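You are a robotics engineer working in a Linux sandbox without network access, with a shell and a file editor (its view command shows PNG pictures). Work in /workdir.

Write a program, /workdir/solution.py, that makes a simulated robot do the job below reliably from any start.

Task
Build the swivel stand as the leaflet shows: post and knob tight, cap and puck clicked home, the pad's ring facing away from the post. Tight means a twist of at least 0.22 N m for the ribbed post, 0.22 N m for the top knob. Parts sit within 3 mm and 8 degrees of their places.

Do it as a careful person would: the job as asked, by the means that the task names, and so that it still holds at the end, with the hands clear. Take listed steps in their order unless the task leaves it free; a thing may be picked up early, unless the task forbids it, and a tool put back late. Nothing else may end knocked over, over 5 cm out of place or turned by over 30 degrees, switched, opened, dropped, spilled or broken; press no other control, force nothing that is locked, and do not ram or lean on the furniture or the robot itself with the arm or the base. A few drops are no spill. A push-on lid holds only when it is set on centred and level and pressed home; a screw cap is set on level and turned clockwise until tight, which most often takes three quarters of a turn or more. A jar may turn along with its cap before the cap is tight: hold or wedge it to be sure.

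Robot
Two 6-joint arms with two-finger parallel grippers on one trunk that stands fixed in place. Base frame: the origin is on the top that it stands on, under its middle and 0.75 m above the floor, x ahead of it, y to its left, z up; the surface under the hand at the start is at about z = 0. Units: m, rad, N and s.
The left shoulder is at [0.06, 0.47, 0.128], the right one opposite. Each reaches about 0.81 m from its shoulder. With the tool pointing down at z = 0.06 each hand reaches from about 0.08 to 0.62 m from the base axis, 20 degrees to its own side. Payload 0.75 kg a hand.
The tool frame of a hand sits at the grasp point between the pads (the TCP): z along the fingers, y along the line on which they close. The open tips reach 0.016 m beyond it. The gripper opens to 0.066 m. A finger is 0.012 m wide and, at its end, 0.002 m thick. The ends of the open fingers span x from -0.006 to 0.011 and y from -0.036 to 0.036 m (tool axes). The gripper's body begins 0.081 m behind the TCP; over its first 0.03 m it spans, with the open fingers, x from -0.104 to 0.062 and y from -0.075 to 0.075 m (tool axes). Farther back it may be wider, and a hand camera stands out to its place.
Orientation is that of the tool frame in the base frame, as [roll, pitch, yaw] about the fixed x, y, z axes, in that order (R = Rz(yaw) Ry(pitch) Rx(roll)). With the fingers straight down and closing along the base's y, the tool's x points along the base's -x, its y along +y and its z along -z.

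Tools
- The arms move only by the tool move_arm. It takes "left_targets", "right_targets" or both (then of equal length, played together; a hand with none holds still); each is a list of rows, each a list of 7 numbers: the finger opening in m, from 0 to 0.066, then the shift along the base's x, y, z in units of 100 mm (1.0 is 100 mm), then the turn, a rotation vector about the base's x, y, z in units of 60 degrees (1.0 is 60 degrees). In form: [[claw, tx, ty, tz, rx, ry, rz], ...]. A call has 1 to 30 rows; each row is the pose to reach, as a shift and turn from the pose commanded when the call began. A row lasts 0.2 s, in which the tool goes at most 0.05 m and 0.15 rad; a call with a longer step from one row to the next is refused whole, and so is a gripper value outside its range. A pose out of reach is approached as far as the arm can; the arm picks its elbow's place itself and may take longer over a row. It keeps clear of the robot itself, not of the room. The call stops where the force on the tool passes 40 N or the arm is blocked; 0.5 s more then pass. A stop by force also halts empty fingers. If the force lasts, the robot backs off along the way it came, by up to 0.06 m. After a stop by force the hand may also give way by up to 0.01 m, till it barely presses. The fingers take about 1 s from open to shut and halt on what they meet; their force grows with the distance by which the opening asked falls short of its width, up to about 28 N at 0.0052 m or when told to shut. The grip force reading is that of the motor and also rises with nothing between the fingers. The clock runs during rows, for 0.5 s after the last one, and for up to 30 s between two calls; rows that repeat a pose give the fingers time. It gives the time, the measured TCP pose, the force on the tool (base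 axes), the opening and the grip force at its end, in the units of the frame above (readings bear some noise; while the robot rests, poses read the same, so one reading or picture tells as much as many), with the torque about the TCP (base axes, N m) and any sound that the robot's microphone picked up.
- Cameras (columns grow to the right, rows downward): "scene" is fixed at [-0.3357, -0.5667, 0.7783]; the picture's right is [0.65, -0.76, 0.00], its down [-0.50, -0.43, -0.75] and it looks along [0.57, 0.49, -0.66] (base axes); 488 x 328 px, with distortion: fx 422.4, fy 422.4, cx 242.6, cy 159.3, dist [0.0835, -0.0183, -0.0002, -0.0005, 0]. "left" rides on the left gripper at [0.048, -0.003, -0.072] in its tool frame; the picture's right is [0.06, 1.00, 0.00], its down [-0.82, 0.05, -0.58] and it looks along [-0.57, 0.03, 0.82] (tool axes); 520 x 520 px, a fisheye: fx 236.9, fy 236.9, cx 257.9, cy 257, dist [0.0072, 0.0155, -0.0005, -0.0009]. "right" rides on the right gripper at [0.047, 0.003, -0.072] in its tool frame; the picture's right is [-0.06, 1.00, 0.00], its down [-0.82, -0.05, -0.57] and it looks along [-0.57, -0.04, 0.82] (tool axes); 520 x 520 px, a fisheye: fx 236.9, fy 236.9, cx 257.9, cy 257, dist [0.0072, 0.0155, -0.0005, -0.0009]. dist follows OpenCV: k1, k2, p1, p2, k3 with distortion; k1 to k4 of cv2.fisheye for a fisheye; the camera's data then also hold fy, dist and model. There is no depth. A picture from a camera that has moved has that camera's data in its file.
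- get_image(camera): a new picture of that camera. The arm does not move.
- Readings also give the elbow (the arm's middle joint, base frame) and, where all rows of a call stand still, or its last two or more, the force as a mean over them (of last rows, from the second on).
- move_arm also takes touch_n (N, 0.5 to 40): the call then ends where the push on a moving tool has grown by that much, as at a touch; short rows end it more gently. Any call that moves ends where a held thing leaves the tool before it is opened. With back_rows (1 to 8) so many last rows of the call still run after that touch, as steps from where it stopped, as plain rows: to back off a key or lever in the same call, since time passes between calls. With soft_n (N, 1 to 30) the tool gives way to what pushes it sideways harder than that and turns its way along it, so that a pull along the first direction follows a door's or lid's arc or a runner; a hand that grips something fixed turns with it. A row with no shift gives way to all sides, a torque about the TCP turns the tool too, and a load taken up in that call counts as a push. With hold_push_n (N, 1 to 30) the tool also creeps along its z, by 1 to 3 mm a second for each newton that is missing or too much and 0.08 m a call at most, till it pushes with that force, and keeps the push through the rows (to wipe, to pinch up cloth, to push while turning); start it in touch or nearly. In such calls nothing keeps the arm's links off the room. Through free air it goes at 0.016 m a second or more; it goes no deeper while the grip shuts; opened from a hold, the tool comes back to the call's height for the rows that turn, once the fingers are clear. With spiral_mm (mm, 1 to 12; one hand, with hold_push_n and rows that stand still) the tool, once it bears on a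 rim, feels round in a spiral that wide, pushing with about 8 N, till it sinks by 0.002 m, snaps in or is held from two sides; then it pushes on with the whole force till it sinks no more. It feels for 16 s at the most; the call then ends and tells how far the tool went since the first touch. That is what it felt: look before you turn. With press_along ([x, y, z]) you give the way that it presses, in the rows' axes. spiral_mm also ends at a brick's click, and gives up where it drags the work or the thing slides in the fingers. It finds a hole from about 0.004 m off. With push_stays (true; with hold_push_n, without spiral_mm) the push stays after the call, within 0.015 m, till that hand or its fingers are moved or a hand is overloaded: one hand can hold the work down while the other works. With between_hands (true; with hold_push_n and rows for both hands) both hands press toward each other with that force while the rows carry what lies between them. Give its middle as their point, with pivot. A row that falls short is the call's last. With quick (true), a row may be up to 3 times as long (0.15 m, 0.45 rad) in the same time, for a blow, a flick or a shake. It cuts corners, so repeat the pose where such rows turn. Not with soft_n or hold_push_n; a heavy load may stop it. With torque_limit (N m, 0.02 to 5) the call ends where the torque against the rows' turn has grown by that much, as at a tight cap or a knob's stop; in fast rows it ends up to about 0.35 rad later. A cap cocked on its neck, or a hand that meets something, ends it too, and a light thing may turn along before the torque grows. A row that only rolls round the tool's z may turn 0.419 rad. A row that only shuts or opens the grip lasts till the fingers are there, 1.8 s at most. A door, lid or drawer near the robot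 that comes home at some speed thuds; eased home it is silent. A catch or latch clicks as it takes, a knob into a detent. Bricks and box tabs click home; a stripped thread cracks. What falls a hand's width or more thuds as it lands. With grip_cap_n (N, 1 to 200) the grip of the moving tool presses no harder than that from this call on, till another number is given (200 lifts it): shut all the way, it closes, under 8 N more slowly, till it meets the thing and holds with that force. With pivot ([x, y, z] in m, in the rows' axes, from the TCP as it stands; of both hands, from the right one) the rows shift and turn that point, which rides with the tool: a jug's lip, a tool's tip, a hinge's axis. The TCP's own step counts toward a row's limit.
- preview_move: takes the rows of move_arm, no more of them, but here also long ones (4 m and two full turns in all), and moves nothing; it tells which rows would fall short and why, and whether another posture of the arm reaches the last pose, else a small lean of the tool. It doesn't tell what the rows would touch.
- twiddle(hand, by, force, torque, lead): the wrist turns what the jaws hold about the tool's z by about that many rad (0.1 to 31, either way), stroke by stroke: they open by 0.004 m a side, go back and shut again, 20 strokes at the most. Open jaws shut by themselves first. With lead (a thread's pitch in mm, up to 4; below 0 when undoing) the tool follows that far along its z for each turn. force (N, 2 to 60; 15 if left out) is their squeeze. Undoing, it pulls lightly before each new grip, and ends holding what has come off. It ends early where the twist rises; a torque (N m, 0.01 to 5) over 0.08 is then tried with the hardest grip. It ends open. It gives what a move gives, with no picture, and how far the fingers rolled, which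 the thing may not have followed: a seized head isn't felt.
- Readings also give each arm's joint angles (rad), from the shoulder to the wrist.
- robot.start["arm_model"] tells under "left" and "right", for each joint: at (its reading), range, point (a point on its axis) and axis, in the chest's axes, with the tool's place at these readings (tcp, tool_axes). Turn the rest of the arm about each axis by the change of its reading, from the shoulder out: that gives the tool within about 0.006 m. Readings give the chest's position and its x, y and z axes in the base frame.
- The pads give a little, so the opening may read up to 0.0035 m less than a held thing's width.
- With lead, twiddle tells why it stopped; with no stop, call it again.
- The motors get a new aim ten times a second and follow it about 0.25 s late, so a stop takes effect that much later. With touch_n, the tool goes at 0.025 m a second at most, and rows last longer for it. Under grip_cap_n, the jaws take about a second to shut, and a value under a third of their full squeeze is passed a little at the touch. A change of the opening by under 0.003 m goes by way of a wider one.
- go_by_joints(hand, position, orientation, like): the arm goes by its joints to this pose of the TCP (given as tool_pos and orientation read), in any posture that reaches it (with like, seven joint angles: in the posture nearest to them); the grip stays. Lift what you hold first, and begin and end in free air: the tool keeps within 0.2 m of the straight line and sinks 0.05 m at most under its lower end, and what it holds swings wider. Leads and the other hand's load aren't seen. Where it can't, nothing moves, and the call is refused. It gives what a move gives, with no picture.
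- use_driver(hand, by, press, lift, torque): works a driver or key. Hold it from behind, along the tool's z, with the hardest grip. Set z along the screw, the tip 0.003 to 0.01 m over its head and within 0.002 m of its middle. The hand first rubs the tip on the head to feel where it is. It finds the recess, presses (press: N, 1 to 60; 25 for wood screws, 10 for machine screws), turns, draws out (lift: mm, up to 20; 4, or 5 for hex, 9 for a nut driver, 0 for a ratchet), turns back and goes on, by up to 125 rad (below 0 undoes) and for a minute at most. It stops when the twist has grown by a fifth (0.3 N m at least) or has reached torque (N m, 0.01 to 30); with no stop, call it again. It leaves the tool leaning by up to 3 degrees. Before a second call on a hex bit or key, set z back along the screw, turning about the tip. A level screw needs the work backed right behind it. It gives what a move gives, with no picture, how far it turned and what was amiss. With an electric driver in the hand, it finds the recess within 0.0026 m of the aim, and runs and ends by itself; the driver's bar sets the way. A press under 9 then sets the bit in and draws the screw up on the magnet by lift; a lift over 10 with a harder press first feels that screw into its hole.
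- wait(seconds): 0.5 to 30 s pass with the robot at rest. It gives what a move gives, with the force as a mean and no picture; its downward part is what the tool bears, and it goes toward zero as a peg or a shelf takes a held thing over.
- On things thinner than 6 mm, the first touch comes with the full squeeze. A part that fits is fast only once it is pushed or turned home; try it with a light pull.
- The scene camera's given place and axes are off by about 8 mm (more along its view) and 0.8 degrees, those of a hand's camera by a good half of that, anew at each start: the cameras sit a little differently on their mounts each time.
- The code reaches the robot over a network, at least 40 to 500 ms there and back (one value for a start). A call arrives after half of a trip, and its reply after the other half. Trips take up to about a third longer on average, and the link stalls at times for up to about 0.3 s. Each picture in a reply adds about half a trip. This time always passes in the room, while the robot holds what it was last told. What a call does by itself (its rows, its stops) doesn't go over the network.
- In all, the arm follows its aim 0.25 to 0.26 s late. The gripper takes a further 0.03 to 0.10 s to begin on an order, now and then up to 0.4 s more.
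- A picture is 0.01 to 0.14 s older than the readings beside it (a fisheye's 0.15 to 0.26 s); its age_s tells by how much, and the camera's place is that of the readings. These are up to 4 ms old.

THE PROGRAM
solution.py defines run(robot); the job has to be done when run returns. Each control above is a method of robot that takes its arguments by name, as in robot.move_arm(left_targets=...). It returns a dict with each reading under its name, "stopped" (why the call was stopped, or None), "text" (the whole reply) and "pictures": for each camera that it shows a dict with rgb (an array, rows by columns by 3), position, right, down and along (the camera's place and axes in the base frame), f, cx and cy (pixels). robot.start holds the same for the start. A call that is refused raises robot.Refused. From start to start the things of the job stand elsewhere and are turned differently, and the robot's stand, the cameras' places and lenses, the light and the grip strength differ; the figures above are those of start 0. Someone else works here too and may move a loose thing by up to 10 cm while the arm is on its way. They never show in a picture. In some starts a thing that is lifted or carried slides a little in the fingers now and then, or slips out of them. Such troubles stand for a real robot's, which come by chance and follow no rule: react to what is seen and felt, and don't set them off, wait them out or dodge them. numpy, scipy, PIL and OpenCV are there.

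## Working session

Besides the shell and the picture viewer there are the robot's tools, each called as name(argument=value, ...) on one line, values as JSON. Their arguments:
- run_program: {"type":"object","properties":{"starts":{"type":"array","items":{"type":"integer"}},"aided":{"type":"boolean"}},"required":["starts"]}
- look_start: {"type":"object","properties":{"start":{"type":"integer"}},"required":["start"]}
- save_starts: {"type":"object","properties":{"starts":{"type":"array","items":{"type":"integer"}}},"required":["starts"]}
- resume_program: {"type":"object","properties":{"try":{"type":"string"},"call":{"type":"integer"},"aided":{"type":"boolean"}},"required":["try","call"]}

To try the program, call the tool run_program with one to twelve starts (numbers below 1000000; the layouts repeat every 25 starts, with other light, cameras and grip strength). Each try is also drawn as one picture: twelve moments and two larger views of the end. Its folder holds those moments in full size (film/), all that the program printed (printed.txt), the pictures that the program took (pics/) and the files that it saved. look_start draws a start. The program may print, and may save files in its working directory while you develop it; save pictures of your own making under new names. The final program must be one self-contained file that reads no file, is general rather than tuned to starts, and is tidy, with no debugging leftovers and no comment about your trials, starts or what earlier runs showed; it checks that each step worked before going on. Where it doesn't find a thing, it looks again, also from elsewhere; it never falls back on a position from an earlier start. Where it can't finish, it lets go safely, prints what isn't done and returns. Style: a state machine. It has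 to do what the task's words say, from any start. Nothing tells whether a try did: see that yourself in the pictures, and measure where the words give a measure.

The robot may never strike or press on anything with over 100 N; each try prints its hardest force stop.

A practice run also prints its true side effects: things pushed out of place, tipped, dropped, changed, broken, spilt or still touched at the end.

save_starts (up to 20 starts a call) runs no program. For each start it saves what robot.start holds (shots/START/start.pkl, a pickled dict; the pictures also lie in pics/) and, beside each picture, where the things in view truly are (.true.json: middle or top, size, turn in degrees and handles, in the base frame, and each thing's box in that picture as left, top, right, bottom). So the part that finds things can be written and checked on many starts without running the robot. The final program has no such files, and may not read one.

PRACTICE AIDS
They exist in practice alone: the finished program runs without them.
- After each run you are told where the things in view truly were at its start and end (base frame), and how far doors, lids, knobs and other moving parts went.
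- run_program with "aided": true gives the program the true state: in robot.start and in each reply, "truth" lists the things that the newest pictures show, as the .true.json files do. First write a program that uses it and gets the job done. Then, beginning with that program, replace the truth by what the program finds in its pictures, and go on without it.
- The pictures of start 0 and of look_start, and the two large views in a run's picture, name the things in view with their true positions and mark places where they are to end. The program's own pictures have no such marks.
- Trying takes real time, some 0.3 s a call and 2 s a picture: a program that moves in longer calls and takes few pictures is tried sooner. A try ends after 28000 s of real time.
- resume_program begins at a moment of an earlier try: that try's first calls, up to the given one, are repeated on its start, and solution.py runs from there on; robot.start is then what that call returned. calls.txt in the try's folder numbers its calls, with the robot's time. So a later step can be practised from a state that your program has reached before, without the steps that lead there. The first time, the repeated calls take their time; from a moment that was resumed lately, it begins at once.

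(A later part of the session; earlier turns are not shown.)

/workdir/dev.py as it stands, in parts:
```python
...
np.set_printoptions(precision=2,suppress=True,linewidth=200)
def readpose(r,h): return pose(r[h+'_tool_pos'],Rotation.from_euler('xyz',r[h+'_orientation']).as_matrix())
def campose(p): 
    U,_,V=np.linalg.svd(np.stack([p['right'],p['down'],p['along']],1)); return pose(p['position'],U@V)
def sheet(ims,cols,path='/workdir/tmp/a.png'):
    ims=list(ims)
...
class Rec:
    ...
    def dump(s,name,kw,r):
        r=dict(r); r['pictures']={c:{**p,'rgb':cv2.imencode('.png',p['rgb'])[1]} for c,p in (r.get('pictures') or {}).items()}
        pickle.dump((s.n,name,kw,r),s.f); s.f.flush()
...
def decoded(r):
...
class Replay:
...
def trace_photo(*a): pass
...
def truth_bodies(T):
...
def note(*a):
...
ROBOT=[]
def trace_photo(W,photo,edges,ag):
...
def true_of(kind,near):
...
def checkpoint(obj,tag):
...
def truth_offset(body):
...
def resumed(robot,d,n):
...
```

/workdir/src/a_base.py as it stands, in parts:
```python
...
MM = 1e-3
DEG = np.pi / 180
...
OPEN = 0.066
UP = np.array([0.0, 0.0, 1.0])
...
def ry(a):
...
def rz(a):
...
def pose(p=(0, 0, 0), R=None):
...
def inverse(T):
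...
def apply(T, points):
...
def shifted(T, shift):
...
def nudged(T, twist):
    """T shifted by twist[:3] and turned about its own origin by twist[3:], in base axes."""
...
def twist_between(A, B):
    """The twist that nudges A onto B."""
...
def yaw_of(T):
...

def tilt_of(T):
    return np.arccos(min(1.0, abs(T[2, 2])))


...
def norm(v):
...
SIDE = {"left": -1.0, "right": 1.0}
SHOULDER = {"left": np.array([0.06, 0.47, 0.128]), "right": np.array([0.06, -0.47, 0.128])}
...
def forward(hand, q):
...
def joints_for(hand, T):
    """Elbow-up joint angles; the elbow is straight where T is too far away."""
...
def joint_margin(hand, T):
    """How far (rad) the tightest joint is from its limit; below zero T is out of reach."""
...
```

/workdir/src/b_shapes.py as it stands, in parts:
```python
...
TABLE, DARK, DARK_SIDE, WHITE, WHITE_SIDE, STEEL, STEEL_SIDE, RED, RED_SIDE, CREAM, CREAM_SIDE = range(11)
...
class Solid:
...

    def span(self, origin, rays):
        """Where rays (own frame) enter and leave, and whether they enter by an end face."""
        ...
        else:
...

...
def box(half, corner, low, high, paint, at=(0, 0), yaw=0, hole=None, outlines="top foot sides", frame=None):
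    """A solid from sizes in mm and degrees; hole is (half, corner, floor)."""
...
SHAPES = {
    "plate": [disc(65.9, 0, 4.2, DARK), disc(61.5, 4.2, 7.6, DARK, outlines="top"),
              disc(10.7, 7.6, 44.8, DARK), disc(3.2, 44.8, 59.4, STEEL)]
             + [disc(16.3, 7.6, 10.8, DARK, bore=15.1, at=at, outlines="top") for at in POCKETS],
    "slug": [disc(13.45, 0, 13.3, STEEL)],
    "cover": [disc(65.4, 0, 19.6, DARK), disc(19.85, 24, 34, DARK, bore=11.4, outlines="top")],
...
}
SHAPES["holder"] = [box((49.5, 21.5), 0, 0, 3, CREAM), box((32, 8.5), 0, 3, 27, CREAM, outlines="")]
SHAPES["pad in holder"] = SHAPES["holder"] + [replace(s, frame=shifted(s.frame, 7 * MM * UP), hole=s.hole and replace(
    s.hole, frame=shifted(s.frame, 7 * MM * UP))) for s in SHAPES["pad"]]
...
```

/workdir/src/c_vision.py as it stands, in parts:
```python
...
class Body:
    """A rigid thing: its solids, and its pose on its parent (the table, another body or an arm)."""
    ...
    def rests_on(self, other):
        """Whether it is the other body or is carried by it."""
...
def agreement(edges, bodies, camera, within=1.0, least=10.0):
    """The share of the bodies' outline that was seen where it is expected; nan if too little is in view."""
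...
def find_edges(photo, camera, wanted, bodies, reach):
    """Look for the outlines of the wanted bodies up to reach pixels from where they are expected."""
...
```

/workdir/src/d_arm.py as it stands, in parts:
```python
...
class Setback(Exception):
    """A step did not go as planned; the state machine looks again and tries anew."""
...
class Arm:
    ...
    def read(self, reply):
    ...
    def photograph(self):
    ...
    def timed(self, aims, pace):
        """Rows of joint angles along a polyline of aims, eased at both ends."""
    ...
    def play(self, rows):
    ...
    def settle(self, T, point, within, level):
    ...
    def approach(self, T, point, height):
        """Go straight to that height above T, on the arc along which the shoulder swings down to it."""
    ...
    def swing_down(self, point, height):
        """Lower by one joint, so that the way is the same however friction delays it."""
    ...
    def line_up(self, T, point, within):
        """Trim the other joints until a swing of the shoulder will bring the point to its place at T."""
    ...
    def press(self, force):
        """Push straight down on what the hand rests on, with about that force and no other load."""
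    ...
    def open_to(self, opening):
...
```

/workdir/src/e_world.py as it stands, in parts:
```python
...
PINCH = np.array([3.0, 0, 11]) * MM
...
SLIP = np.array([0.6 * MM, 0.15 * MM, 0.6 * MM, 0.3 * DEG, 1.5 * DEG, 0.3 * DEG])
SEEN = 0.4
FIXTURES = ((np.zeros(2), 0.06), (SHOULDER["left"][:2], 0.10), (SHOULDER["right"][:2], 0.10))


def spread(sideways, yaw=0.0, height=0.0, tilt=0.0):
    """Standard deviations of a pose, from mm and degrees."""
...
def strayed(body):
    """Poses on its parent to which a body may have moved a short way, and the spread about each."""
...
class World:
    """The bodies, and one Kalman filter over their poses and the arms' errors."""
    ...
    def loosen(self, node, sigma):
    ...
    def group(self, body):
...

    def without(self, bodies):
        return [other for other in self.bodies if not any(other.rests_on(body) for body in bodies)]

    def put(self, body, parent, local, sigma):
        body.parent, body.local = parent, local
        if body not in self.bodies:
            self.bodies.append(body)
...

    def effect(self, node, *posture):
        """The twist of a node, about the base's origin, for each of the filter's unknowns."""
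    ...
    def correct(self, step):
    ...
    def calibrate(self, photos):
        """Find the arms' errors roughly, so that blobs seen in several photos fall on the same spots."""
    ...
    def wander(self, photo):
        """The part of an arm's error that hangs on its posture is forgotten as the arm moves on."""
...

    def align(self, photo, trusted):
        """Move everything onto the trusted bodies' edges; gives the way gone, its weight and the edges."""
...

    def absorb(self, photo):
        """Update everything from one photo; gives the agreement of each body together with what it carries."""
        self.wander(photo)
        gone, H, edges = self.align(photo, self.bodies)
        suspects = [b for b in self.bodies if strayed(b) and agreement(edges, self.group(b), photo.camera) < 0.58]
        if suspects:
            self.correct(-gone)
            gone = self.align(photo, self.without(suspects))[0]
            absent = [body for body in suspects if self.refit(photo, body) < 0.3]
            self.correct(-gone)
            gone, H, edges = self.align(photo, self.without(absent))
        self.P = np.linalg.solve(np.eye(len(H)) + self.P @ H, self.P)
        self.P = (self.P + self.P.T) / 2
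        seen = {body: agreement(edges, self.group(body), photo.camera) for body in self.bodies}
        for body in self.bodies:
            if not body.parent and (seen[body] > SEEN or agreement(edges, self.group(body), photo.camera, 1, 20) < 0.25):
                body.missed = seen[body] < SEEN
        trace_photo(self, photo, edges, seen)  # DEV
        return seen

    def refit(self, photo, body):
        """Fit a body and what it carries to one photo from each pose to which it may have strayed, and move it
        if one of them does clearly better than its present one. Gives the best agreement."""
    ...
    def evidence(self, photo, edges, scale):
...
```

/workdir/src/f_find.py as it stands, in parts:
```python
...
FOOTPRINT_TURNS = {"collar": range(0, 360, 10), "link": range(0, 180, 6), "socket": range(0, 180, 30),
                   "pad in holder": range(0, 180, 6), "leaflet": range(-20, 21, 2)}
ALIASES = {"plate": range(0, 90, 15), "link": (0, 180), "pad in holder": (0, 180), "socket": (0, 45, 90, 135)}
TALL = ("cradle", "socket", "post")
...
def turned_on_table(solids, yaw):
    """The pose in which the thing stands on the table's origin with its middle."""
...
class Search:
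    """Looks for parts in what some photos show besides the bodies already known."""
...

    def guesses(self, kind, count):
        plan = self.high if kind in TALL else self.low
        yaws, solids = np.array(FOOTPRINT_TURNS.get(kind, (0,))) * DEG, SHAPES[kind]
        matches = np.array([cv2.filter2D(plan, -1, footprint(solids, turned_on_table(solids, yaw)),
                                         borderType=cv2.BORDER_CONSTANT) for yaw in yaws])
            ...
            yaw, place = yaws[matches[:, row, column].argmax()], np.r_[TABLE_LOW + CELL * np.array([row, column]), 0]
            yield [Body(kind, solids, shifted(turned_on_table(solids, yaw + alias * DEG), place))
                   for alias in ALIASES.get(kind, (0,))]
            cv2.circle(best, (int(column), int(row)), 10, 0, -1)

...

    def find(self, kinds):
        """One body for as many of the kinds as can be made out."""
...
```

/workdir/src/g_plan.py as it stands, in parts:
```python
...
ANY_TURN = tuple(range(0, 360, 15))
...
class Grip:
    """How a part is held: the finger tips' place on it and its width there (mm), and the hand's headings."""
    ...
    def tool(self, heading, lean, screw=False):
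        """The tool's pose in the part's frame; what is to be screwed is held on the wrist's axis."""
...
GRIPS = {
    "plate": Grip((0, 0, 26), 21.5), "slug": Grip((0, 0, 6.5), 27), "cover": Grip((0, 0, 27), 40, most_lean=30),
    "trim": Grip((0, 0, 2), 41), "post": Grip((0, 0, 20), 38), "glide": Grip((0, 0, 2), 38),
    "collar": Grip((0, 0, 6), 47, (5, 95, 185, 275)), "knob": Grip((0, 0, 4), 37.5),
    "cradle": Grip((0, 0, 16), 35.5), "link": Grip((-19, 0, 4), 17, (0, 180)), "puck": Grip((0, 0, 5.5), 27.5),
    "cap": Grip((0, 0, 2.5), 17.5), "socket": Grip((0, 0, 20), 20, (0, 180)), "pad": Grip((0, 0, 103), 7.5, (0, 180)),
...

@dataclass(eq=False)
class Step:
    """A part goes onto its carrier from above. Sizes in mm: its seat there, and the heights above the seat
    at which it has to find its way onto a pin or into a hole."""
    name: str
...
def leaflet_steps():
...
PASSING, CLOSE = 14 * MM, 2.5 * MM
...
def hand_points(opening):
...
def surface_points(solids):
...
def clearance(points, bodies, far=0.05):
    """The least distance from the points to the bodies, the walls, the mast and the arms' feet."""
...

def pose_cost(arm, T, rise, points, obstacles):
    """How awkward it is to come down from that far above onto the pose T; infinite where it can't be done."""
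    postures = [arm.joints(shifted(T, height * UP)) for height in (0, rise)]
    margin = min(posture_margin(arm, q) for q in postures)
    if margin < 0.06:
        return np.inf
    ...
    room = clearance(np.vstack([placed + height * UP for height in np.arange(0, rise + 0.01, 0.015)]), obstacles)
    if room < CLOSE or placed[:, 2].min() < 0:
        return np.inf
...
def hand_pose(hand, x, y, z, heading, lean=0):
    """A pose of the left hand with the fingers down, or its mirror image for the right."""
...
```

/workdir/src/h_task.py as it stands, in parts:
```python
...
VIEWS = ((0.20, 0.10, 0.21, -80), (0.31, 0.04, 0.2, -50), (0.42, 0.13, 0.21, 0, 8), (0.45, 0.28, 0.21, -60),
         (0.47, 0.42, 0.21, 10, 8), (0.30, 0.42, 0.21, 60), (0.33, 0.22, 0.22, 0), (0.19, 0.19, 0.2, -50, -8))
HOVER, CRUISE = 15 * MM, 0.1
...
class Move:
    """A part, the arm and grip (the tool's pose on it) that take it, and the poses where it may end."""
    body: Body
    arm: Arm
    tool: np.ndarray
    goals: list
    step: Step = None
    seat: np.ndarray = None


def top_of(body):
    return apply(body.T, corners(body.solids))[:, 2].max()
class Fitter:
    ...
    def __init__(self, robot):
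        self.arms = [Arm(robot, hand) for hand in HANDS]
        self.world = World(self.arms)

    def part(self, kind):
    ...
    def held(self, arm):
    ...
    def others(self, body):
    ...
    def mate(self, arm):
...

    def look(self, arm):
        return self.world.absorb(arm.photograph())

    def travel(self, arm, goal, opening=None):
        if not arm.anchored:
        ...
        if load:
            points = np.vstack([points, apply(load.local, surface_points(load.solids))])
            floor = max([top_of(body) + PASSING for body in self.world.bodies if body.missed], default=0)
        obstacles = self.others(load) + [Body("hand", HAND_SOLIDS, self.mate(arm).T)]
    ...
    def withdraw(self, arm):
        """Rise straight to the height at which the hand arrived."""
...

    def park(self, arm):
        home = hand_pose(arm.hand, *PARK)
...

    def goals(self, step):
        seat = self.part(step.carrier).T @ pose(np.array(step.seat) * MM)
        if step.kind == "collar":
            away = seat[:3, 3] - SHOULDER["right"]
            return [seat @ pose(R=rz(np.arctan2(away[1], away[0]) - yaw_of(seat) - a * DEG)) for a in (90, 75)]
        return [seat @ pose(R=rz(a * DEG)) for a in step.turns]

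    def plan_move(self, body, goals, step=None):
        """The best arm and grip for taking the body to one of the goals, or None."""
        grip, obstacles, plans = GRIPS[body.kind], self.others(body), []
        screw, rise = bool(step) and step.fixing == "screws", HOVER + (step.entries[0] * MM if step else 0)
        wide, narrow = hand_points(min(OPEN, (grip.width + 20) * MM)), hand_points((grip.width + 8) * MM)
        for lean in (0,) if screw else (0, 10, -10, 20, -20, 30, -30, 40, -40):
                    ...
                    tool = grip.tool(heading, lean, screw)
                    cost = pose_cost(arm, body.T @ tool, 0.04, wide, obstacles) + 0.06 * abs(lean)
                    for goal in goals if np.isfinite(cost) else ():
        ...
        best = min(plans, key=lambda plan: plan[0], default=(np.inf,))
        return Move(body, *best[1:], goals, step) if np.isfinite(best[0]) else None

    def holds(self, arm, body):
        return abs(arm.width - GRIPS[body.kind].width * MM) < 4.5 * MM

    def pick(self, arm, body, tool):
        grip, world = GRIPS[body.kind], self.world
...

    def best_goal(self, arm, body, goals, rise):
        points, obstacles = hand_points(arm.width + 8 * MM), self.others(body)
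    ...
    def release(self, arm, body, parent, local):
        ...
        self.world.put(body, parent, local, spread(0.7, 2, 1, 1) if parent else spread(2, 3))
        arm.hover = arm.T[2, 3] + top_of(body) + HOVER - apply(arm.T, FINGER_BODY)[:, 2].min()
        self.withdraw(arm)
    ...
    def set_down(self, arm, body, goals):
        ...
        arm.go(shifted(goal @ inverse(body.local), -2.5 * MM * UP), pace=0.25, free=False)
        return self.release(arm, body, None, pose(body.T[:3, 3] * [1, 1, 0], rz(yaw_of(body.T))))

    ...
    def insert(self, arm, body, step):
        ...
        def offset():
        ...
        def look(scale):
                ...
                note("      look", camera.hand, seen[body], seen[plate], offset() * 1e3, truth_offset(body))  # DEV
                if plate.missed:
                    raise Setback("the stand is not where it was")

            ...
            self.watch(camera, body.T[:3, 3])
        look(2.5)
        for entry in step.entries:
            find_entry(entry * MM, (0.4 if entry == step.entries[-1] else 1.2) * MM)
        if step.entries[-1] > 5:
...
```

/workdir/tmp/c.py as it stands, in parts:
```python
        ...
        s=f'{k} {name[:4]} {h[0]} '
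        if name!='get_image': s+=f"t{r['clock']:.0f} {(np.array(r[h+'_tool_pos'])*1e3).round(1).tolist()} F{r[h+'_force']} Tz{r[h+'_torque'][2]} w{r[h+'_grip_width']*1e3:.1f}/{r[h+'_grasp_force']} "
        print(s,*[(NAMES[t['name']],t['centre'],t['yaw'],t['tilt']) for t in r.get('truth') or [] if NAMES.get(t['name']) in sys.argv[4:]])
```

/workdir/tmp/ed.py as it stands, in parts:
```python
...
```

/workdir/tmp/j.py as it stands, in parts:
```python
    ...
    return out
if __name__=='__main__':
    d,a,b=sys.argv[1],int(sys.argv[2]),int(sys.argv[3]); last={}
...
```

```bash
cd /workdir && python3 - <<'E'
import sys; sys.path.insert(0,'/workdir/tmp')
from ed import *
between('b_shapes.py','''}
SHAPES["holder"]''',None,'''    "holder": [box((49.5, 21.5), 0, 0, 3, CREAM), box((32, 8.5), 0, 3, 27, CREAM, outlines="")],
    "leaflet": [box((94, 210), 0, 0, 3, CREAM),
                box((2, 210), 0, 0, 303, CREAM, frame=pose((-0.09, 0, 0), ry(28.5 * DEG)), outlines="")],
}
''')
sub('b_shapes.py','''    def span(self''','''    def moved(self, T):
        return replace(self, frame=T @ self.frame, hole=self.hole and self.hole.moved(T))

    def span(self''')
sub('e_world.py','''    def without(self''','''    def lumped(self, body):
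        """The body and what it carries, as one."""
        return Body(body.kind, [s.moved(inverse(body.T) @ b.T) for b in self.group(body) for s in b.solids], body.T)

    def without(self''')
sub('f_find.py','"pad in holder": range(0, 180, 6)','"holder": range(0, 180, 6)')
sub('f_find.py','''ALIASES = {"plate": range(0, 90, 15), "link": (0, 180), "pad in holder": (0, 180), "socket": (0, 45, 90, 135)}''',
'''ALIASES = {"plate": range(0, 90, 15), "stand": range(0, 360, 15), "link": (0, 180), "holder": (0, 180),
           "socket": (0, 45, 90, 135)}''')
sub('f_find.py','''    def guesses(self, kind, count):
        plan = self.high if kind in TALL else self.low
        yaws, solids = np.array(FOOTPRINT_TURNS.get(kind, (0,))) * DEG, SHAPES[kind]
''','''    def guesses(self, kind, solids, count):
        plan, yaws = self.high if kind in TALL else self.low, np.array(FOOTPRINT_TURNS.get(kind, (0,))) * DEG
        aliases = ALIASES.get("stand" if kind == "plate" and len(solids) > len(SHAPES[kind]) else kind, (0,))
''')
sub('f_find.py','''            yield [Body(kind, solids, shifted(turned_on_table(solids, yaw + alias * DEG), place))
                   for alias in ALIASES.get(kind, (0,))]
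''','''            yield [Body(kind, solids, shifted(turned_on_table(solids, yaw + a * DEG), place)) for a in aliases]
''')
between('f_find.py','    def find(self',None,'''    def find(self, wanted, least):
        """A pose for as many of the wanted bodies as can be made out with at least that score."""
        spots, fits = [], {}
        for kind, solids in {body.kind: body.solids for body in wanted}.items():
            for trials in self.guesses(kind, solids, len(wanted) + 3):
                score, body = max(((self.fit(body), body) for body in trials), key=lambda fit: fit[0])
                spot = next((k for k, p in enumerate(spots) if norm(p - body.T[:2, 3]) < 0.02), len(spots))
                spots[spot:spot + 1] = spots[spot:spot + 1] or [body.T[:2, 3]]
                if score > fits.get((kind, spot), (least,))[0]:
                    fits[kind, spot] = score, body.T
        scores = np.array([[fits.get((body.kind, k), (0,))[0] for k in range(len(spots))] for body in wanted])
        self.fits = fits  # DEV
        note("   search", [(wanted[i].kind, round(scores[i, k], 2)) for i, k in zip(*linear_sum_assignment(-scores))])  # DEV
        return {i: fits[wanted[i].kind, k][1] for i, k in zip(*linear_sum_assignment(-scores)) if scores[i, k] > 0}
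''')

sub('g_plan.py','''

@dataclass(eq=False)
class Step''','''
# The stand is carried by the topmost thing that is fixed to its plate, once the named part is on.
STAND_GRIPS = {"knob": Grip((0, 0, 127), 37.5), "post": Grip((0, 0, 123), 6.5), "cover": Grip((0, 0, 49), 6.5)}


@dataclass(eq=False)
class Step''')
sub('g_plan.py','}\n\n# The stand','}\n# The stand')

sub('h_task.py','''    """A part, the arm and grip (the tool's pose on it) that take it, and the poses where it may end."""
    body: Body
    arm: Arm
    tool: np.ndarray
    goals: list
    step: Step = None
    seat: np.ndarray = None
''','''    """A part, the arm that takes it with the tool's pose on it, where it lay and where it may end."""
    body: Body
    arm: Arm
    tool: np.ndarray
    origin: np.ndarray
    goals: list
    step: Step = None
    seat: np.ndarray = None
    tries: int = 0
''')
between('h_task.py','    def look(self, arm)','    def travel','''    def missed(self):
        return [body for body in self.world.bodies if body.missed]

    def grip(self, body):
        carried = [other.kind for other in self.world.group(body) if other is not body]
        return next((grip for kind, grip in STAND_GRIPS.items() if kind in carried), GRIPS[body.kind])

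    def locate(self, bodies, photos, least):
        """Seek the bodies in the photos; tells whether any was found."""
        world = self.world
        found = Search(world.without(self.missed()), photos).find([world.lumped(body) for body in bodies], least)
        for k, T in found.items():
            world.put(bodies[k], None, T, spread(4, 4))
        return bool(found)

    def look(self, arm):
        """Take a photo, and seek in it whatever is missed; gives each body's agreement."""
        photo = arm.photograph()
        seen = self.world.absorb(photo)
        self.clues = self.clues[-2:] + [photo] if self.missed() else []
        if self.clues and self.locate(self.missed(), self.clues, 0.58):
            return self.world.absorb(photo)
        return seen

''')
sub('h_task.py','self.world = World(self.arms)','self.world, self.clues = World(self.arms), []')
sub('e_world.py','body.parent, body.local = parent, local\n','body.parent, body.local, body.missed = parent, local, False\n')
sub('h_task.py','surface_points(load.solids))])','surface_points(self.world.lumped(load).solids))])')
sub('h_task.py','max([top_of(body) + PASSING for body in self.world.bodies if body.missed], default=0)','max([top_of(self.world.lumped(body)) + PASSING for body in self.missed()], default=0)')
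sub('h_task.py','grip, obstacles, plans = GRIPS[body.kind], self.others(body), []','grip, obstacles, plans = self.grip(body), self.others(body), []\n        beside = [other for other in self.world.bodies if other is not body and other.kind not in ("post", "knob") or other in obstacles]')
sub('h_task.py','pose_cost(arm, body.T @ tool, 0.04, wide, obstacles)','pose_cost(arm, body.T @ tool, 0.04, wide, beside)')
sub('h_task.py','abs(arm.width - GRIPS[body.kind].width * MM) < 4.5 * MM','abs(arm.width - self.grip(body).width * MM) < 4.5 * MM')
between('h_task.py','    def pick(self','    def best_goal','''    def grasp(self, arm, body, tool):
        grip, expected = self.grip(body), body.T[:3, 3]
        self.park(self.mate(arm))
        rise = top_of(self.world.lumped(body)) - apply(body.T, np.array(grip.tips) * MM)[2] + HOVER
        self.travel(arm, shifted(body.T @ tool, rise * UP), min(OPEN, (grip.width + 20) * MM))
        self.world.loosen(body, spread(2, 2))
        if not self.look(arm)[body] > SEEN:
            self.world.lose(body)
        if body.missed or norm(body.T[:3, 3] - expected) > 0.012:
            raise Setback(f"the {body.kind} is not where it was")
        arm.settle(shifted(body.T @ tool, rise * UP), PINCH, 5 * MM, 10 * MM)
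        arm.approach(body.T @ tool, PINCH, 6 * MM)
        arm.line_up(body.T @ tool, PINCH, 1.2 * MM)
        arm.swing_down(PINCH, apply(body.T @ tool, PINCH)[2])
        arm.open_to(0)
        note("pick", body.kind, arm.hand, "lean", tilt_of(tool) / DEG, "width", arm.width, "off", twist_between(inverse(tool), inverse(arm.T) @ body.T) * 1e3)  # DEV
        if not self.holds(arm, body):
            raise Setback(f"the fingers missed the {body.kind}")

    def lift(self, arm, body, tool):
        local, wanted, tips = inverse(arm.T) @ body.T, inverse(tool), np.array(self.grip(body).tips) * MM
        between_pads = shifted(wanted, (apply(local, tips) - apply(wanted, tips)) * [1, 0, 1])
        self.world.put(body, arm, between_pads, spread(1, 2, 0.7, 1.5))
        self.withdraw(arm)
        seen = self.look(arm)
        note("   in hand", seen.get(body), twist_between(wanted, body.local) * 1e3)  # DEV

''')
sub('e_world.py','''    def effect(self, node''','''    def lose(self, body):
        """The body is somewhere on the table, likely near where it was last."""
        self.put(body, None, standing(body.T), spread(4, 4))
        body.missed = True

    def effect(self, node''')
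sub('a_base.py','''def tilt_of''','''def standing(T):
    """The upright pose on the table under T."""
    return pose(T[:3, 3] * [1, 1, 0], rz(yaw_of(T)))


def tilt_of''')
sub('h_task.py','pose(body.T[:3, 3] * [1, 1, 0], rz(yaw_of(body.T))))','standing(body.T))')
sub('h_task.py','arm.hover = arm.T[2, 3] + top_of(body) + HOVER','arm.hover = arm.T[2, 3] + top_of(self.world.lumped(body)) + HOVER')
sub('h_task.py','''                if plate.missed:
''','''                if plate.missed or norm(offset()[:2]) > 0.012:
''')
sub('h_task.py','''        look(2.5)
''','''        look(2.5)
        arm.settle(tool(clear), body.local[:3, 3], 5 * MM, 10 * MM)
''')
E
cat > src/i_job.py <<'E'


# ---------------------------------------------------------------- the state machine

SMALL = ("slug",) * 4 + ("trim", "glide", "glide", "puck", "cap", "knob")
# Things are sought in these rounds, the large ones first.
KIT = (("leaflet", "holder"), ("plate", "cover", "collar", "link"), SMALL + ("post", "cradle", "socket"))
SITES = [p for p in itertools.product(np.arange(0.18, 0.27, 0.01), np.arange(-0.06, 0.02, 0.01), [0])
         if norm(p[:2] - SHOULDER["right"][:2]) < 0.495 and norm(p[:2] - SHOULDER["left"][:2]) < 0.53]
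KEEP_OUT = {"slug": 0.086, "cover": 0.08, "trim": 0.09, "post": 0.11, "link": 0.13, "socket": 0.13}
MOST_SETBACKS = 14


def upright_at(places):
    return [pose(place, rz(a * DEG)) for place in places for a in ANY_TURN]


class Job(Fitter):
    """Each state is a method that does its work and gives the next state."""

    def __init__(self, robot):
        super().__init__(robot)
        self.steps, self.site, self.move = leaflet_steps(), None, None

    @property
    def step(self):
        return next((step for step in self.steps if not step.done), None)

    def loose(self):
        return [body for body in self.others(self.part("plate")) if body.kind in GRIPS]

    def blockers(self, site):
        return [body for body in self.loose()
                if norm(apply(body.T, surface_points(body.solids))[:, :2] - site[:2]).min() < KEEP_OUT.get(body.kind, 0.105)]

    def free_places(self, body):
        """For each arm, the nearest free place for the body that it reaches with ease."""
        radius, places = norm(surface_points(body.solids)[:, :2]).max(), []
        for arm in self.arms:
            spots = [SHOULDER[arm.hand] * [1, 1, 0] + reach * rz(SIDE[arm.hand] * bearing)[:, 0]
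                     for reach in np.arange(0.26, 0.45, 0.03) for bearing in np.arange(0, 1.4, 0.08)]
            free = (p for p in sorted(spots, key=lambda p: norm(p - body.T[:3, 3]))
                    if norm(p - self.site) > radius + 0.14 and clearance(p[None] + 5 * MM * UP, self.others(body), 0.2) > radius + 0.035)
            places += itertools.islice(free, 1)
        return upright_at(places)

    def plan_aside(self, body):
        return self.plan_move(body, self.free_places(body))

    # ---- states

    def survey(self):
        world, photos = self.world, []
        self.park(self.arms[1])
        for arm in self.arms:
            for view in VIEWS:
                self.travel(arm, hand_pose(arm.hand, *view))
                photos.append(arm.photograph())
            self.park(arm)
        world.calibrate(photos)
        for kind in sum(KIT, ()):
            world.lose(Body(kind, SHAPES[kind], pose()))
        world.put(Body("pad", SHAPES["pad"], pose()), self.part("holder"), pose(7 * MM * UP), spread(1, 1, 0.3, 1))
        for rounds in ([SMALL + ("plate", "cover")], KIT):
            for body in world.bodies:
                body.missed = not body.parent
            for kinds in rounds:
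                self.locate([body for body in world.bodies if body.kind in kinds], photos, 0.45)
            for photo in photos:
                world.absorb(photo)
        return self.plan

    def search(self):
        """Look from one place after another, the nearest first, until the missed thing is found."""
        body = self.missed()[0]
        views = [(arm, hand_pose(arm.hand, *view)) for arm in self.arms for view in VIEWS]
        for arm, view in sorted(views, key=lambda v: norm(apply(v[1], (-0.08, 0, 0.2)) - body.T[:3, 3])):
            if clearance(apply(view, hand_points(OPEN)), self.world.bodies) > 0.03:
                self.park(self.mate(arm))
                self.travel(arm, view, OPEN)
                self.look(arm)
            if not body.missed:
                return self.plan
        print(f"The {body.kind} can't be found.")
        return self.finish

    def plan(self):
        checkpoint(self, "plan")  # DEV
        plate, step = self.part("plate"), self.step
        if self.missed():
            return self.search
        if step is None:
            return self.finish
        if self.site is None:
            self.site = min(map(np.array, SITES), key=lambda p: len(self.blockers(p)) + norm(p - (0.21, -0.01, 0)))
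        if norm(plate.T[:3, 3] - self.site) > 0.022:
            blockers = self.blockers(self.site)
            self.move = self.plan_aside(blockers[0]) if blockers else self.plan_move(plate, self.stand_goals(self.site))
        else:
            goals = self.goals(step)
            body = min((b for b in self.loose() if b.kind == step.kind), key=lambda b: norm(b.T[:3, 3] - goals[0][:3, 3]))
            self.move = self.plan_move(body, goals, step) or self.plan_aside(body)
        if not self.move:
            raise Setback("no way is found to go on")
        return self.take

    def take(self):
        move = self.move
        self.grasp(move.arm, move.body, move.tool)
        self.lift(move.arm, move.body, move.tool)
        return self.fit if move.step else self.put_down

    def put_down(self):
        seen = self.set_down(self.move.arm, self.move.body, self.move.goals)
        note("   set down", seen, truth_offset(self.move.body))  # DEV
        return self.plan

    def fit(self):
        checkpoint(self, "fit")  # DEV
        move = self.move
        move.seat = self.insert(move.arm, move.body, move.step)
        return {"rests": self.let_go, "screws": self.tighten, "clicks": self.click}[move.step.fixing]

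    def tighten(self):
        move = self.move
        self.screw(move.arm, move.body, self.part(move.step.carrier), move.seat)
        return self.let_go

    def click(self):
        checkpoint(self, "click")  # DEV
        arm, body = self.move.arm, self.move.body
        for force in (8, 14, 20):
            arm.press(force)
            note("   press", force, arm.T[2, 3] * 1e3, arm.reply[arm.hand + "_force"], true_of(body.kind, 0))  # DEV
        return self.let_go

    def let_go(self):
        arm, body, step, seat = self.move.arm, self.move.body, self.move.step, self.move.seat
        seen = self.release(arm, body, self.part(step.carrier), seat)
        note("   seen", seen, twist_between(seat, body.local) * 1e3, true_of(body.kind, body.T[:3, 3]))  # DEV
        step.body, step.done = body, True
        return self.plan

    def recover(self):
        """Get the hand clear; then try again with the part that it still holds, or put that down."""
        move, step = self.move, self.step or self.steps[-1]
        step.setbacks += 1
        if step.setbacks > MOST_SETBACKS:
            return self.finish
        for arm in self.arms:
            self.get_clear(arm)
        if not move or not self.held(move.arm):
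            return self.plan if self.world.bodies else self.survey
        move.tries += 1
        if move.tries > 2:
            move.step, move.goals = None, [move.origin] + self.free_places(move.body)
        return self.fit if move.step else self.put_down

    def finish(self):
        for arm in self.arms:
            self.park(arm)
        print("Not done:", [step.name for step in self.steps if not step.done])


def work(robot, job, state):
    while state:
        try:
            state = state()
        except (Setback, robot.Refused) as trouble:
            note("SETBACK", trouble)  # DEV
            state = None if state == job.finish else job.recover
E
python3 - <<'E'
import sys; sys.path.insert(0,'/workdir/tmp')
from ed import *
between('h_task.py','    def goals(self','    def plan_move','''    def goals(self, step):
        seat = self.part(step.carrier).T @ pose(np.array(step.seat) * MM)
        turns = collar_headings(seat[:3, 3]) - yaw_of(seat) if step.kind == "collar" else np.array(step.turns) * DEG
        return [seat @ pose(R=rz(a)) for a in turns]

    def stand_goals(self, site):
        plate, collar = self.part("plate"), self.part("collar")
        if not collar.rests_on(plate):
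            return upright_at([site])
        return [pose(site, rz(a + yaw_of(plate.T) - yaw_of(collar.T))) for a in collar_headings(site)]

''')
sub('h_task.py','''def top_of''','''def collar_headings(place):
    """The collar's turns at which the right arm reaches the parts that go onto it."""
    away = place - SHOULDER["right"]
    return np.arctan2(away[1], away[0]) - np.array([90, 75]) * DEG


def top_of''')
sub('h_task.py','''    def park(self''','''    def get_clear(self, arm):
        """After a setback: note a lost part, open the fingers unless they hold one, and rise."""
        load = self.held(arm)
        if not load and arm.T[2, 3] > 0.19 and arm.anchored and arm.opening:
            return
        arm.press(0)
        if load and arm.width < 0.4 * self.grip(load).width * MM:
            self.world.lose(load)
        if not arm.opening and not self.held(arm):
            arm.open_to(arm.width + 12 * MM)
        if arm.T[2, 3] < (arm.hover or np.inf) - 8 * MM:
            self.withdraw(arm)
        self.look(arm)

    def park(self''')
# missed bodies take no part in the fit, but are still checked
between('e_world.py','    def absorb(self','    def refit','''    def absorb(self, photo):
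        """Update everything from one photo; gives the agreement of each body together with what it carries."""
        self.wander(photo)
        missed = [body for body in self.bodies if body.missed]
        gone, H, edges = self.align(photo, missed)
        suspects = [body for body in self.without(missed)
                    if strayed(body) and agreement(edges, self.group(body), photo.camera) < 0.58]
        if suspects:
            self.correct(-gone)
            gone = self.align(photo, missed + suspects)[0]
            absent = [body for body in suspects if self.refit(photo, body) < 0.3]
            self.correct(-gone)
            gone, H, edges = self.align(photo, missed + absent)
        self.P = np.linalg.solve(np.eye(len(H)) + self.P @ H, self.P)
        self.P = (self.P + self.P.T) / 2
        seen = {body: agreement(edges, self.group(body), photo.camera) for body in edges}
        for body in edges:
            body.missed = not body.parent and agreement(edges, self.group(body), photo.camera, least=20) < 0.25
        trace_photo(self, photo, edges, seen)  # DEV
        return {body: seen.get(body, 0.0) for body in self.bodies}

''')
between('e_world.py','    def align(self','    def absorb','''    def align(self, photo, doubtful):
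        """Move everything onto the edges of the bodies not in doubt; gives the way gone, its weight and the edges."""
        gone, present = np.zeros(len(self.P)), self.without([body for body in self.bodies if body.missed])
        for reach in (8, 4, 2):
            edges = find_edges(photo, photo.camera, present, present, reach)
            for _ in range(3):
                H, g = self.evidence(photo, {body: edges[body] for body in self.without(doubtful)}, reach / 2)
                gone = self.step(H, g, gone)
        return gone, H, edges

''')
E
cat > solution.py <<'E'
import sys; sys.path.insert(0,'/workdir')
from dev import *
def run(robot):
    J=resumed(robot,'017_start5',555); J.clues=[]; work(robot,J,J.plan)
E
cat > tmp/sol_dev.py <<'E'
import sys; sys.path.insert(0,'/workdir')
from dev import *
def run(robot):
    robot=Rec(robot); ROBOT[:]=[robot]; J=Job(robot); work(robot,J,J.survey)
E
cat > tmp/r1.py <<'E'
import sys; sys.path.insert(0,'/workdir')
from dev import *
J=pickle.load(open('runs/017_start5/ck_562.pkl','rb')); R=Replay('runs/017_start5',563); J.clues=[]
for a in J.arms: a.robot=R
a=J.arms[1]; a.read(decoded(R.L[563-R.n0][3]))
t=time.time(); seen=J.look(a); print(time.time()-t,{b.kind:round(s,2) for b,s in seen.items()},J.part('plate').T[:3,3],yaw_of(J.part('collar').T)/DEG,J.missed())
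m=J.plan_move(J.part('plate'),J.stand_goals(J.site)); print(m and (m.arm.hand,m.tool))
E
export OPENBLAS_NUM_THREADS=1; python3 tmp/r1.py
```

```text
[]    search [('plate', np.float64(0.73))]
[]       refit collar 0.283 0.623 [  0.2   -0.1    0.02   7.56  -7.04 133.39]
6.3382627964019775 {'leaflet': np.float64(0.61), 'holder': nan, 'plate': np.float64(0.77), 'cover': np.float64(1.0), 'collar': np.float64(0.63), 'link': nan, 'slug': nan, 'trim': nan, 'glide': np.float64(0.55), 'puck': np.float64(0.91), 'cap': np.float64(1.0), 'knob': np.float64(0.86), 'post': np.float64(0.7), 'cradle': np.float64(0.89), 'socket': np.float64(1.0), 'pad': nan} [ 0.18 -0.04 -0.  ] -19.56290649325576 []
('right', array([[-0.5 , -0.87,  0.  ,  0.  ],
       [-0.87,  0.5 ,  0.  ,  0.  ],
       [ 0.  ,  0.  , -1.  ,  0.14],
       [ 0.  ,  0.  ,  0.  ,  1.  ]]))
```

```bash
cd /workdir && python3 - <<'E'
import sys; sys.path.insert(0,'/workdir/tmp')
from ed import *
sub('e_world.py','''            body.missed = not body.parent and agreement(edges, self.group(body), photo.camera, least=20) < 0.25
''','''            if not body.parent and body.kind not in SCENERY:
                body.missed = agreement(edges, self.group(body), photo.camera, least=20) < 0.25
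''')
sub('e_world.py','SEEN = 0.4\n','SEEN = 0.4\nSCENERY = ("leaflet", "holder")\n')
sub('i_job.py','KIT = (("leaflet", "holder"),','KIT = (SCENERY,')
sub('f_find.py','round(scores[i, k], 2)','round(float(scores[i, k]), 2)')
E
```

```text
(no output)
```

resume_program(try="017_start5", call=555, aided=true)

```text
start 5: the program crashed; ended at 848 s after 9 calls; force stops 0; side effects: sw knob is still touched; picture: runs/018_start5/film.png
truly, at the start (base frame, m): round base plate middle [0.202, 0.157, 0.03], turned -74.0 degrees; steel slug middle [0.447, 0.262, 0.007], turned -30.0 degrees; steel slug middle [0.433, 0.162, 0.007], turned 156.0 degrees; steel slug middle [0.35, -0.136, 0.007], turned -99.0 degrees; steel slug middle [0.394, 0.298, 0.007], turned 3.0 degrees; base cover middle [0.243, 0.46, 0.017], turned -144.0 degrees; silver trim ring middle [0.296, -0.02, 0.004], turned -103.0 degrees; white glide ring middle [0.223, -0.097, 0.004], turned -125.0 degrees; white glide ring middle [0.423, 0.029, 0.004], turned 107.0 degrees; two armed collar middle [0.148, -0.261, 0.017], turned -80.0 degrees; pinned link middle [0.504, -0.349, 0.014], turned 113.0 degrees; pad socket middle [0.259, -0.164, 0.018], turned -98.0 degrees; ring marked pad middle [0.405, -0.343, 0.069], turned -90.0 degrees; watch cradle middle [0.297, -0.396, 0.013], turned -110.0 degrees; ribbed post middle [0.149, 0.296, 0.043], turned 114.0 degrees; top knob middle [0.428, -0.154, 0.01], turned -133.0 degrees
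truly, at the end (base frame, m): round base plate middle [0.174, -0.049, 0.048], turned -105.0 degrees; base cover middle [0.174, -0.049, 0.04], turned 127.0 degrees; silver trim ring middle [0.174, -0.049, 0.061], turned -147.0 degrees; white glide ring middle [0.174, -0.047, 0.135], turned 70.0 degrees; two armed collar middle [0.19, -0.05, 0.13], turned -20.0 degrees; pinned link middle [0.504, -0.349, 0.014], turned 113.0 degrees; pad socket middle [0.259, -0.164, 0.018], turned -98.0 degrees; ring marked pad middle [0.405, -0.343, 0.069], turned -90.0 degrees; watch cradle middle [0.297, -0.396, 0.013], turned -110.0 degrees; ribbed post middle [0.174, -0.048, 0.108], turned 65.0 degrees; top knob middle [0.175, -0.047, 0.149], turned -141.0 degrees; red pin cap middle [0.309, 0.113, 0.006], turned 44.0 degrees; white watch puck middle [0.441, -0.088, 0.006], turned -33.0 degrees; swivel stand leaflet middle [0.601, -0.001, 0.133], turned -96.0 degrees
Traceback (most recent call last):
  File "solution.py", line 4, in run
    J=resumed(robot,'017_start5',555); J.clues=[]; work(robot,J,J.plan)
                                                   ~~~~^^^^^^^^^^^^^^^^
  File "/workdir/src/i_job.py", line 168, in work
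    state = state()
  File "/workdir/src/i_job.py", line 114, in put_down
    seen = self.set_down(self.move.arm, self.move.body, self.move.goals)
  File "/workdir/src/h_task.py", line 196, in set_down
    goal = self.best_goal(arm, body, goals, HOVER)
  File "/workdir/src/h_task.py", line 182, in best_goal
    costs = [pose_cost(arm, shifted(goal @ inverse(body.local), 5 * MM * UP), rise - 5 * MM, points, obstacles) for goal in goals]
                                                                                                                            ^^^^^
TypeError: 'NoneType' object is not iterable
```

```bash
cd /workdir; grep -v " roll " runs/018_start5/notes.txt | cut -c1-170 | head -170
```

```text
[555] CHECKPOINT plan
[557]    search [('plate', 0.83)]
[557]       refit collar 0.36 0.705 [    0.1      0.26     0.07    -6.75    -1.43 -1563.34]
[557] CHECKPOINT plan
[562] pick plate right lean 0.0 width 0.036 off [-0.36  0.17  0.12  0.93  1.93 -0.23]
[564]       refit leaflet 0.502 0.774 [-0.46 -1.16  0.   -0.    0.   11.08]
[564]    in hand 0.772 [-0.64  0.17  0.14  0.04 -1.28  1.64]
```

```bash
cd /workdir && export OPENBLAS_NUM_THREADS=1 && python3 - <<'E'
import sys; sys.path.insert(0,'/workdir/tmp')
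from ed import *
sub('h_task.py','Move(body, *best[1:], goals, step)','Move(body, *best[1:], body.T, goals, step)')
E
cat > tmp/mock.py <<'E'
import sys; sys.path.insert(0,'/workdir')
import dev, json, collections
from dev import *
REF=pickle.load(open('/workdir/runs/014_start5/ck_37.pkl','rb'))
def layout(s):
    T=[]; src=[json.load(open(f))['things'] for f in glob.glob(f'/workdir/shots/{s}/pics/*.true.json')]
    if os.path.exists(f'/workdir/shots/{s}/full.json'): src=[json.load(open(f'/workdir/shots/{s}/full.json'))]
    for things in src:
        for t in things:
            if not any(u['name']==t['name'] and norm(np.array(u['centre'])-t['centre'])<.01 for u in T): T.append(t)
    return T
class Mock:
    class Refused(Exception): pass
    def __init__(s,st,chaos):
        s.r0=pickle.load(open(f'/workdir/shots/{st}/start.pkl','rb')); s.T={h:readpose(s.r0,h) for h in HANDS}; s.w={h:OPEN for h in HANDS}; s.n=0; s.clock=0; s.truth=None; s.turned=collections.Counter(); s.job=None; s.tq=0.1
        s.start=s.reply(); s.start['pictures']=s.r0['pictures']; s.rng=np.random.default_rng(st+100*chaos); s.chaos=chaos; s.photos=0
    def reply(s,stopped=None):
        r=dict(stopped=stopped,text='a click',clock=s.clock,sound='a click')
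        for h in HANDS:
            T=forward(h,joints_for(h,s.T[h]))
            r.update({h+'_tool_pos':T[:3,3],h+'_orientation':Rotation.from_matrix(T[:3,:3]).as_euler('xyz'),h+'_grip_width':s.w[h],h+'_force':[0,0,0],h+'_torque':[0,0,s.tq]})
        return r
    def go_by_joints(s,hand,position,orientation,like):
        s.n+=1; s.T[hand]=pose(position,Rotation.from_euler('xyz',orientation).as_matrix()); return s.reply()
    def move_arm(s,**kw):
        s.n+=1; (k,rows),=[x for x in kw.items() if 'targets' in x[0]]; h=k[:-8]; T0=s.T[h]; assert 0<len(rows)<=30; stop=None
        for i,w in enumerate(np.array(rows)):
            T=nudged(T0,np.r_[w[1:4]/10,w[4:]*60*DEG]); d=twist_between(s.T[h],T); roll=d[3:]@T[:3,2]
            assert norm(d[:3])<=.05 and (norm(d[3:])<=.15 or norm(d[3:])<min(.419,abs(roll)+.002)),d
            assert joint_margin(h,T)>-0.12,(h,joints_for(h,T))
            s.T[h]=T; m=s.job.move
            s.w[h]=w[0] if w[0] or not m else s.job.grip(m.body).width*MM
            if not w[0] and m and m.step and m.step.fixing=='screws' and norm(d[:3])<1e-4: s.turned[m.body.kind]+=roll; s.tq=.1 if s.turned[m.body.kind]<20 else .6
            if s.chaos and s.rng.uniform()<0.002: stop='stopped by chaos'; break
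        s.clock+=.2*len(rows)+.8
        return s.reply(stop)
dev.find_mount=lambda p,given,o: given
dev.checkpoint=lambda *a: None
class MJ(Job):
    def look(s,arm):
        R=arm.robot; R.photos+=1; R.n+=1
        for b in s.missed():
            if R.rng.uniform()<.5: b.missed=False
        if R.chaos and R.rng.uniform()<0.03:
            roots=[b for b in s.world.bodies if not b.parent and b.kind in GRIPS]; b=s.part('plate') if R.rng.uniform()<.5 and not s.part('plate').parent else roots[R.rng.integers(len(roots))]; old=b.local
            for _ in range(20):
                b.local=shifted(old,rz(R.rng.uniform(0,7))[:,0]*R.rng.uniform(.03,.1))
                if clearance(apply(b.T,surface_points(b.solids)),s.others(b))>.01 and clearance(apply(arm.T,hand_points(arm.width)),s.world.group(b))>.005: s.log.append(f'<{b.kind} moved>'); break
                b.local=old
        return {b:0.8 for b in s.world.bodies}
    def take(s):
        m=s.move; s.log.append(f"{m.body.kind}{'' if m.step else '>'}:{m.arm.hand[0]}{round(tilt_of(m.tool)/DEG) or ''}"); return super().take()
def trial(st,chaos=0):
    R=Mock(st,chaos); ROBOT[:]=[R]; J=R.job=MJ(R); J.log=[]; W=J.world; T=layout(st)
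    dev.note=lambda *a: J.log.append('!'+str(a[1])[:45]) if a[0]=='SETBACK' else None
    dev.print=lambda *a: J.log.append(' '.join(map(str,a)))
    for b in truth_bodies(T):
        if b.kind=='pad': h=Body('holder',SHAPES['holder'],None); W.put(h,None,standing(b.T),spread(1)); W.put(b,h,pose(7*MM*UP),spread(1))
        else: W.put(b,None,b.T,spread(1))
    lf=[t for t in T if 'leaflet' in t['name']]; L=REF.part('leaflet').T
    if lf: L=pose(np.r_[lf[0]['centre'][:2],0],rz((lf[0]['yaw']+96)*DEG))@pose((-.601,.001,0))@L
    W.put(Body('leaflet',SHAPES['leaflet'],None),None,L,spread(1))
    for k in (collections.Counter(sum(KIT,()))-collections.Counter(b.kind for b in W.bodies)).elements():
        J.log.append('?'+k); b=Body(k,SHAPES[k],None)
        if k=='holder': W.put(b,None,REF.part('holder').T,spread(1)); W.put(Body('pad',SHAPES['pad'],None),b,pose(7*MM*UP),spread(1)); continue
        while True:
            b.local=shifted(REF.part(k).T,np.r_[R.rng.normal(0,.05,2),0])
            if clearance(apply(b.T,surface_points(b.solids)),W.bodies)>.03: break
        W.put(b,None,b.local,spread(1))
    t=time.time(); work(R,J,J.plan)
    print(st,f'cpu {time.time()-t:.0f} sim {R.clock:.0f} calls {R.n} ph {R.photos}',J.site[:2],' '.join(J.log),flush=True)
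if __name__=='__main__':
    for st in eval(sys.argv[1]): trial(st,int((sys.argv+[0])[2]))
E
timeout 550 python3 tmp/mock.py "[5,0]" 2>&1 | tail -30
```

```text
5 cpu 9 sim 487 calls 347 ph 98 [ 0.18 -0.01] ?puck ?cap glide>:r cap>:r plate>:l slug:r slug:l slug:l slug:l cover:l trim:l post>:l20 post:l plate>:l glide:r collar:r glide:l10 !the glide can't be brought to its place as it !the glide can't be brought to its place as it !the glide can't be brought to its place as it !the glide can't be brought to its place as it !the glide can't be brought to its place as it !the glide can't be brought to its place as it !the glide can't be brought to its place as it !the glide can't be brought to its place as it !the glide can't be brought to its place as it !the glide can't be brought to its place as it !the glide can't be brought to its place as it !the glide can't be brought to its place as it !the glide can't be brought to its place as it !the glide can't be brought to its place as it !the glide can't be brought to its place as it Not done: ['upper glide ring', 'knob', 'cradle', 'link', 'puck', 'cap', 'socket', 'pad']
0 cpu 12 sim 611 calls 444 ph 128 [ 0.19 -0.01] ?puck ?cap glide>:r socket>:r cap>:r plate>:l slug:l !the slug can't be brought to its place as it  !the slug can't be brought to its place as it  !the slug can't be brought to its place as it  slug:l slug:l slug:l slug:l !the slug can't be brought to its place as it  !the slug can't be brought to its place as it  !the slug can't be brought to its place as it  slug:l cover:l trim:r post:l plate>:l glide:r collar:r glide:r !the glide can't be brought to its place as it !the glide can't be brought to its place as it !the glide can't be brought to its place as it glide:r !the glide can't be brought to its place as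 it !the glide can't be brought to its place as it !the glide can't be brought to its place as it glide:r !the glide can't be brought to its place as it !the glide can't be brought to its place as it !the glide can't be brought to its place as it glide:r !the glide can't be brought to its place as it !the glide can't be brought to its place as it !the glide can't be brought to its place as it glide:r !the glide can't be brought to its place as it !the glide can't be brought to its place as it !the glide can't be brought to its place as it Not done: ['upper glide ring', 'knob', 'cradle', 'link', 'puck', 'cap', 'socket', 'pad']
```

```bash
cd /workdir && export OPENBLAS_NUM_THREADS=1 && python3 - <<'E'
import sys; sys.path.insert(0,'/workdir/tmp')
from ed import *
sub('g_plan.py','''def pose_cost(arm, T, rise, points, obstacles):
    """How awkward it is to come down from that far above onto the pose T; infinite where it can't be done."""''','''def pose_cost(arm, T, rise, points, obstacles, reserve=1.0):
    """How awkward it is to come down from that far above onto the pose T; infinite where it can't be done
    with some reach and room in reserve."""''')
sub('g_plan.py','if margin < 0.06:','if margin < 0.06 * reserve:')
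sub('g_plan.py','if room < CLOSE or','if room < CLOSE * reserve or')
sub('h_task.py','rise - 5 * MM, points, obstacles) for goal','rise - 5 * MM, points, obstacles, 0) for goal')
sub('tmp/mock.py',"            T=forward(h,joints_for(h,s.T[h]))\n","            a=joints_for(h,s.T[h]); s.q[h]=np.clip(s.q.get(h,a),a-SLACK,a+SLACK); T=forward(h,s.q[h])\n")
sub('tmp/mock.py',"s.job=None;","s.job=None; s.q={};")
sub('tmp/mock.py',"            s.T[h]=T; m=s.job.move\n","            s.T[h]=T; m=s.job.move; a=joints_for(h,T); s.q[h]=np.clip(s.q[h],a-SLACK,a+SLACK)\n")
sub('tmp/mock.py',"dev.checkpoint=","Arm.press=lambda s,f: s.play(s.timed([np.r_[(s.q+s.bias)[:5],s.aim[5]]],.3))\ndev.checkpoint=")
E
(timeout 550 python3 tmp/mock.py "range(0,12)" > tmp/m1.txt 2>&1 &  timeout 550 python3 tmp/mock.py "range(12,25)" > tmp/m2.txt 2>&1; wait); cat tmp/m1.txt tmp/m2.txt | cut -c1-520
```

```text
0 cpu 14 sim 751 calls 513 ph 135 [ 0.19 -0.01] ?puck ?cap glide>:r socket>:r cap>:r plate>:l slug:l slug:l slug:l slug:l cover:l trim:r post:l glide:r collar:r glide:r knob:r cradle:r link:r20 puck:r cap:r socket:r pad:r Not done: []
12 cpu 13 sim 561 calls 409 ph 107 [ 0.21 -0.02] ?puck ?cap collar>:r plate>:r slug:l slug:l slug:l slug:l cover:l trim:l post:l glide:l collar:r glide:r knob:r cradle:r !no way is found to go on !no way is found to go on !no way is found to go on !no way is found to go on !no way is found to go on !no way is found to go on !no way is found to go on !no way is found to go on !no way is found to go on !no way is found to go on !no way is found to go on !no way is found to go on !no way is found to go on !no way is f
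13 cpu 31 sim 430 calls 307 ph 88 [ 0.21 -0.01] ?puck ?cap cap>:r plate>:l slug:r slug:r slug:l slug:l cover:l trim:l20 post>:l10 post:l glide:r collar:r !no way is found to go on !no way is found to go on !no way is found to go on !no way is found to go on !no way is found to go on !no way is found to go on !no way is found to go on !no way is found to go on !no way is found to go on !no way is found to go on !no way is found to go on !no way is found to go on !no way is found to go on !no way is found to go on !n
14 cpu 15 sim 497 calls 356 ph 103 [ 0.21 -0.01] ?puck ?cap glide>:l socket>:r cap>:l plate>:l slug:l slug:l slug:l slug:l cover:l trim:l post>:l10 post:l glide:l collar:r glide:l !no way is found to go on !no way is found to go on !no way is found to go on !no way is found to go on !no way is found to go on !no way is found to go on !no way is found to go on !no way is found to go on !no way is found to go on !no way is found to go on !no way is found to go on !no way is found to go on !no way is found to go on !n
15 cpu 11 sim 588 calls 424 ph 111 [ 0.21 -0.01] ?puck ?cap cap>:r plate>:r slug:l slug:l slug:l slug:l cover:l20 trim:l post:l glide:r collar:r glide:l knob>:r20 knob:r cradle:r !no way is found to go on !no way is found to go on !no way is found to go on !no way is found to go on !no way is found to go on !no way is found to go on !no way is found to go on !no way is found to go on !no way is found to go on !no way is found to go on !no way is found to go on !no way is found to go on !no way is found to go on !no
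16 cpu 12 sim 693 calls 484 ph 127 [ 0.21 -0.02] ?puck ?cap glide>:r plate>:r slug:l slug:l slug:l20 slug:l cover:l trim:l post:l glide:r collar:r glide:r knob:r cradle:r link:r20 puck:r10 cap:r socket:r pad:r Not done: []
17 cpu 17 sim 432 calls 308 ph 88 [ 0.21 -0.01] ?puck ?cap link>:l30 knob>:r plate>:l slug:l slug:l slug:l slug:l cover:l trim:r post:l glide:r collar:r !no way is found to go on !no way is found to go on !no way is found to go on !no way is found to go on !no way is found to go on !no way is found to go on !no way is found to go on !no way is found to go on !no way is found to go on !no way is found to go on !no way is found to go on !no way is found to go on !no way is found to go on !no way is found to go on !no
```

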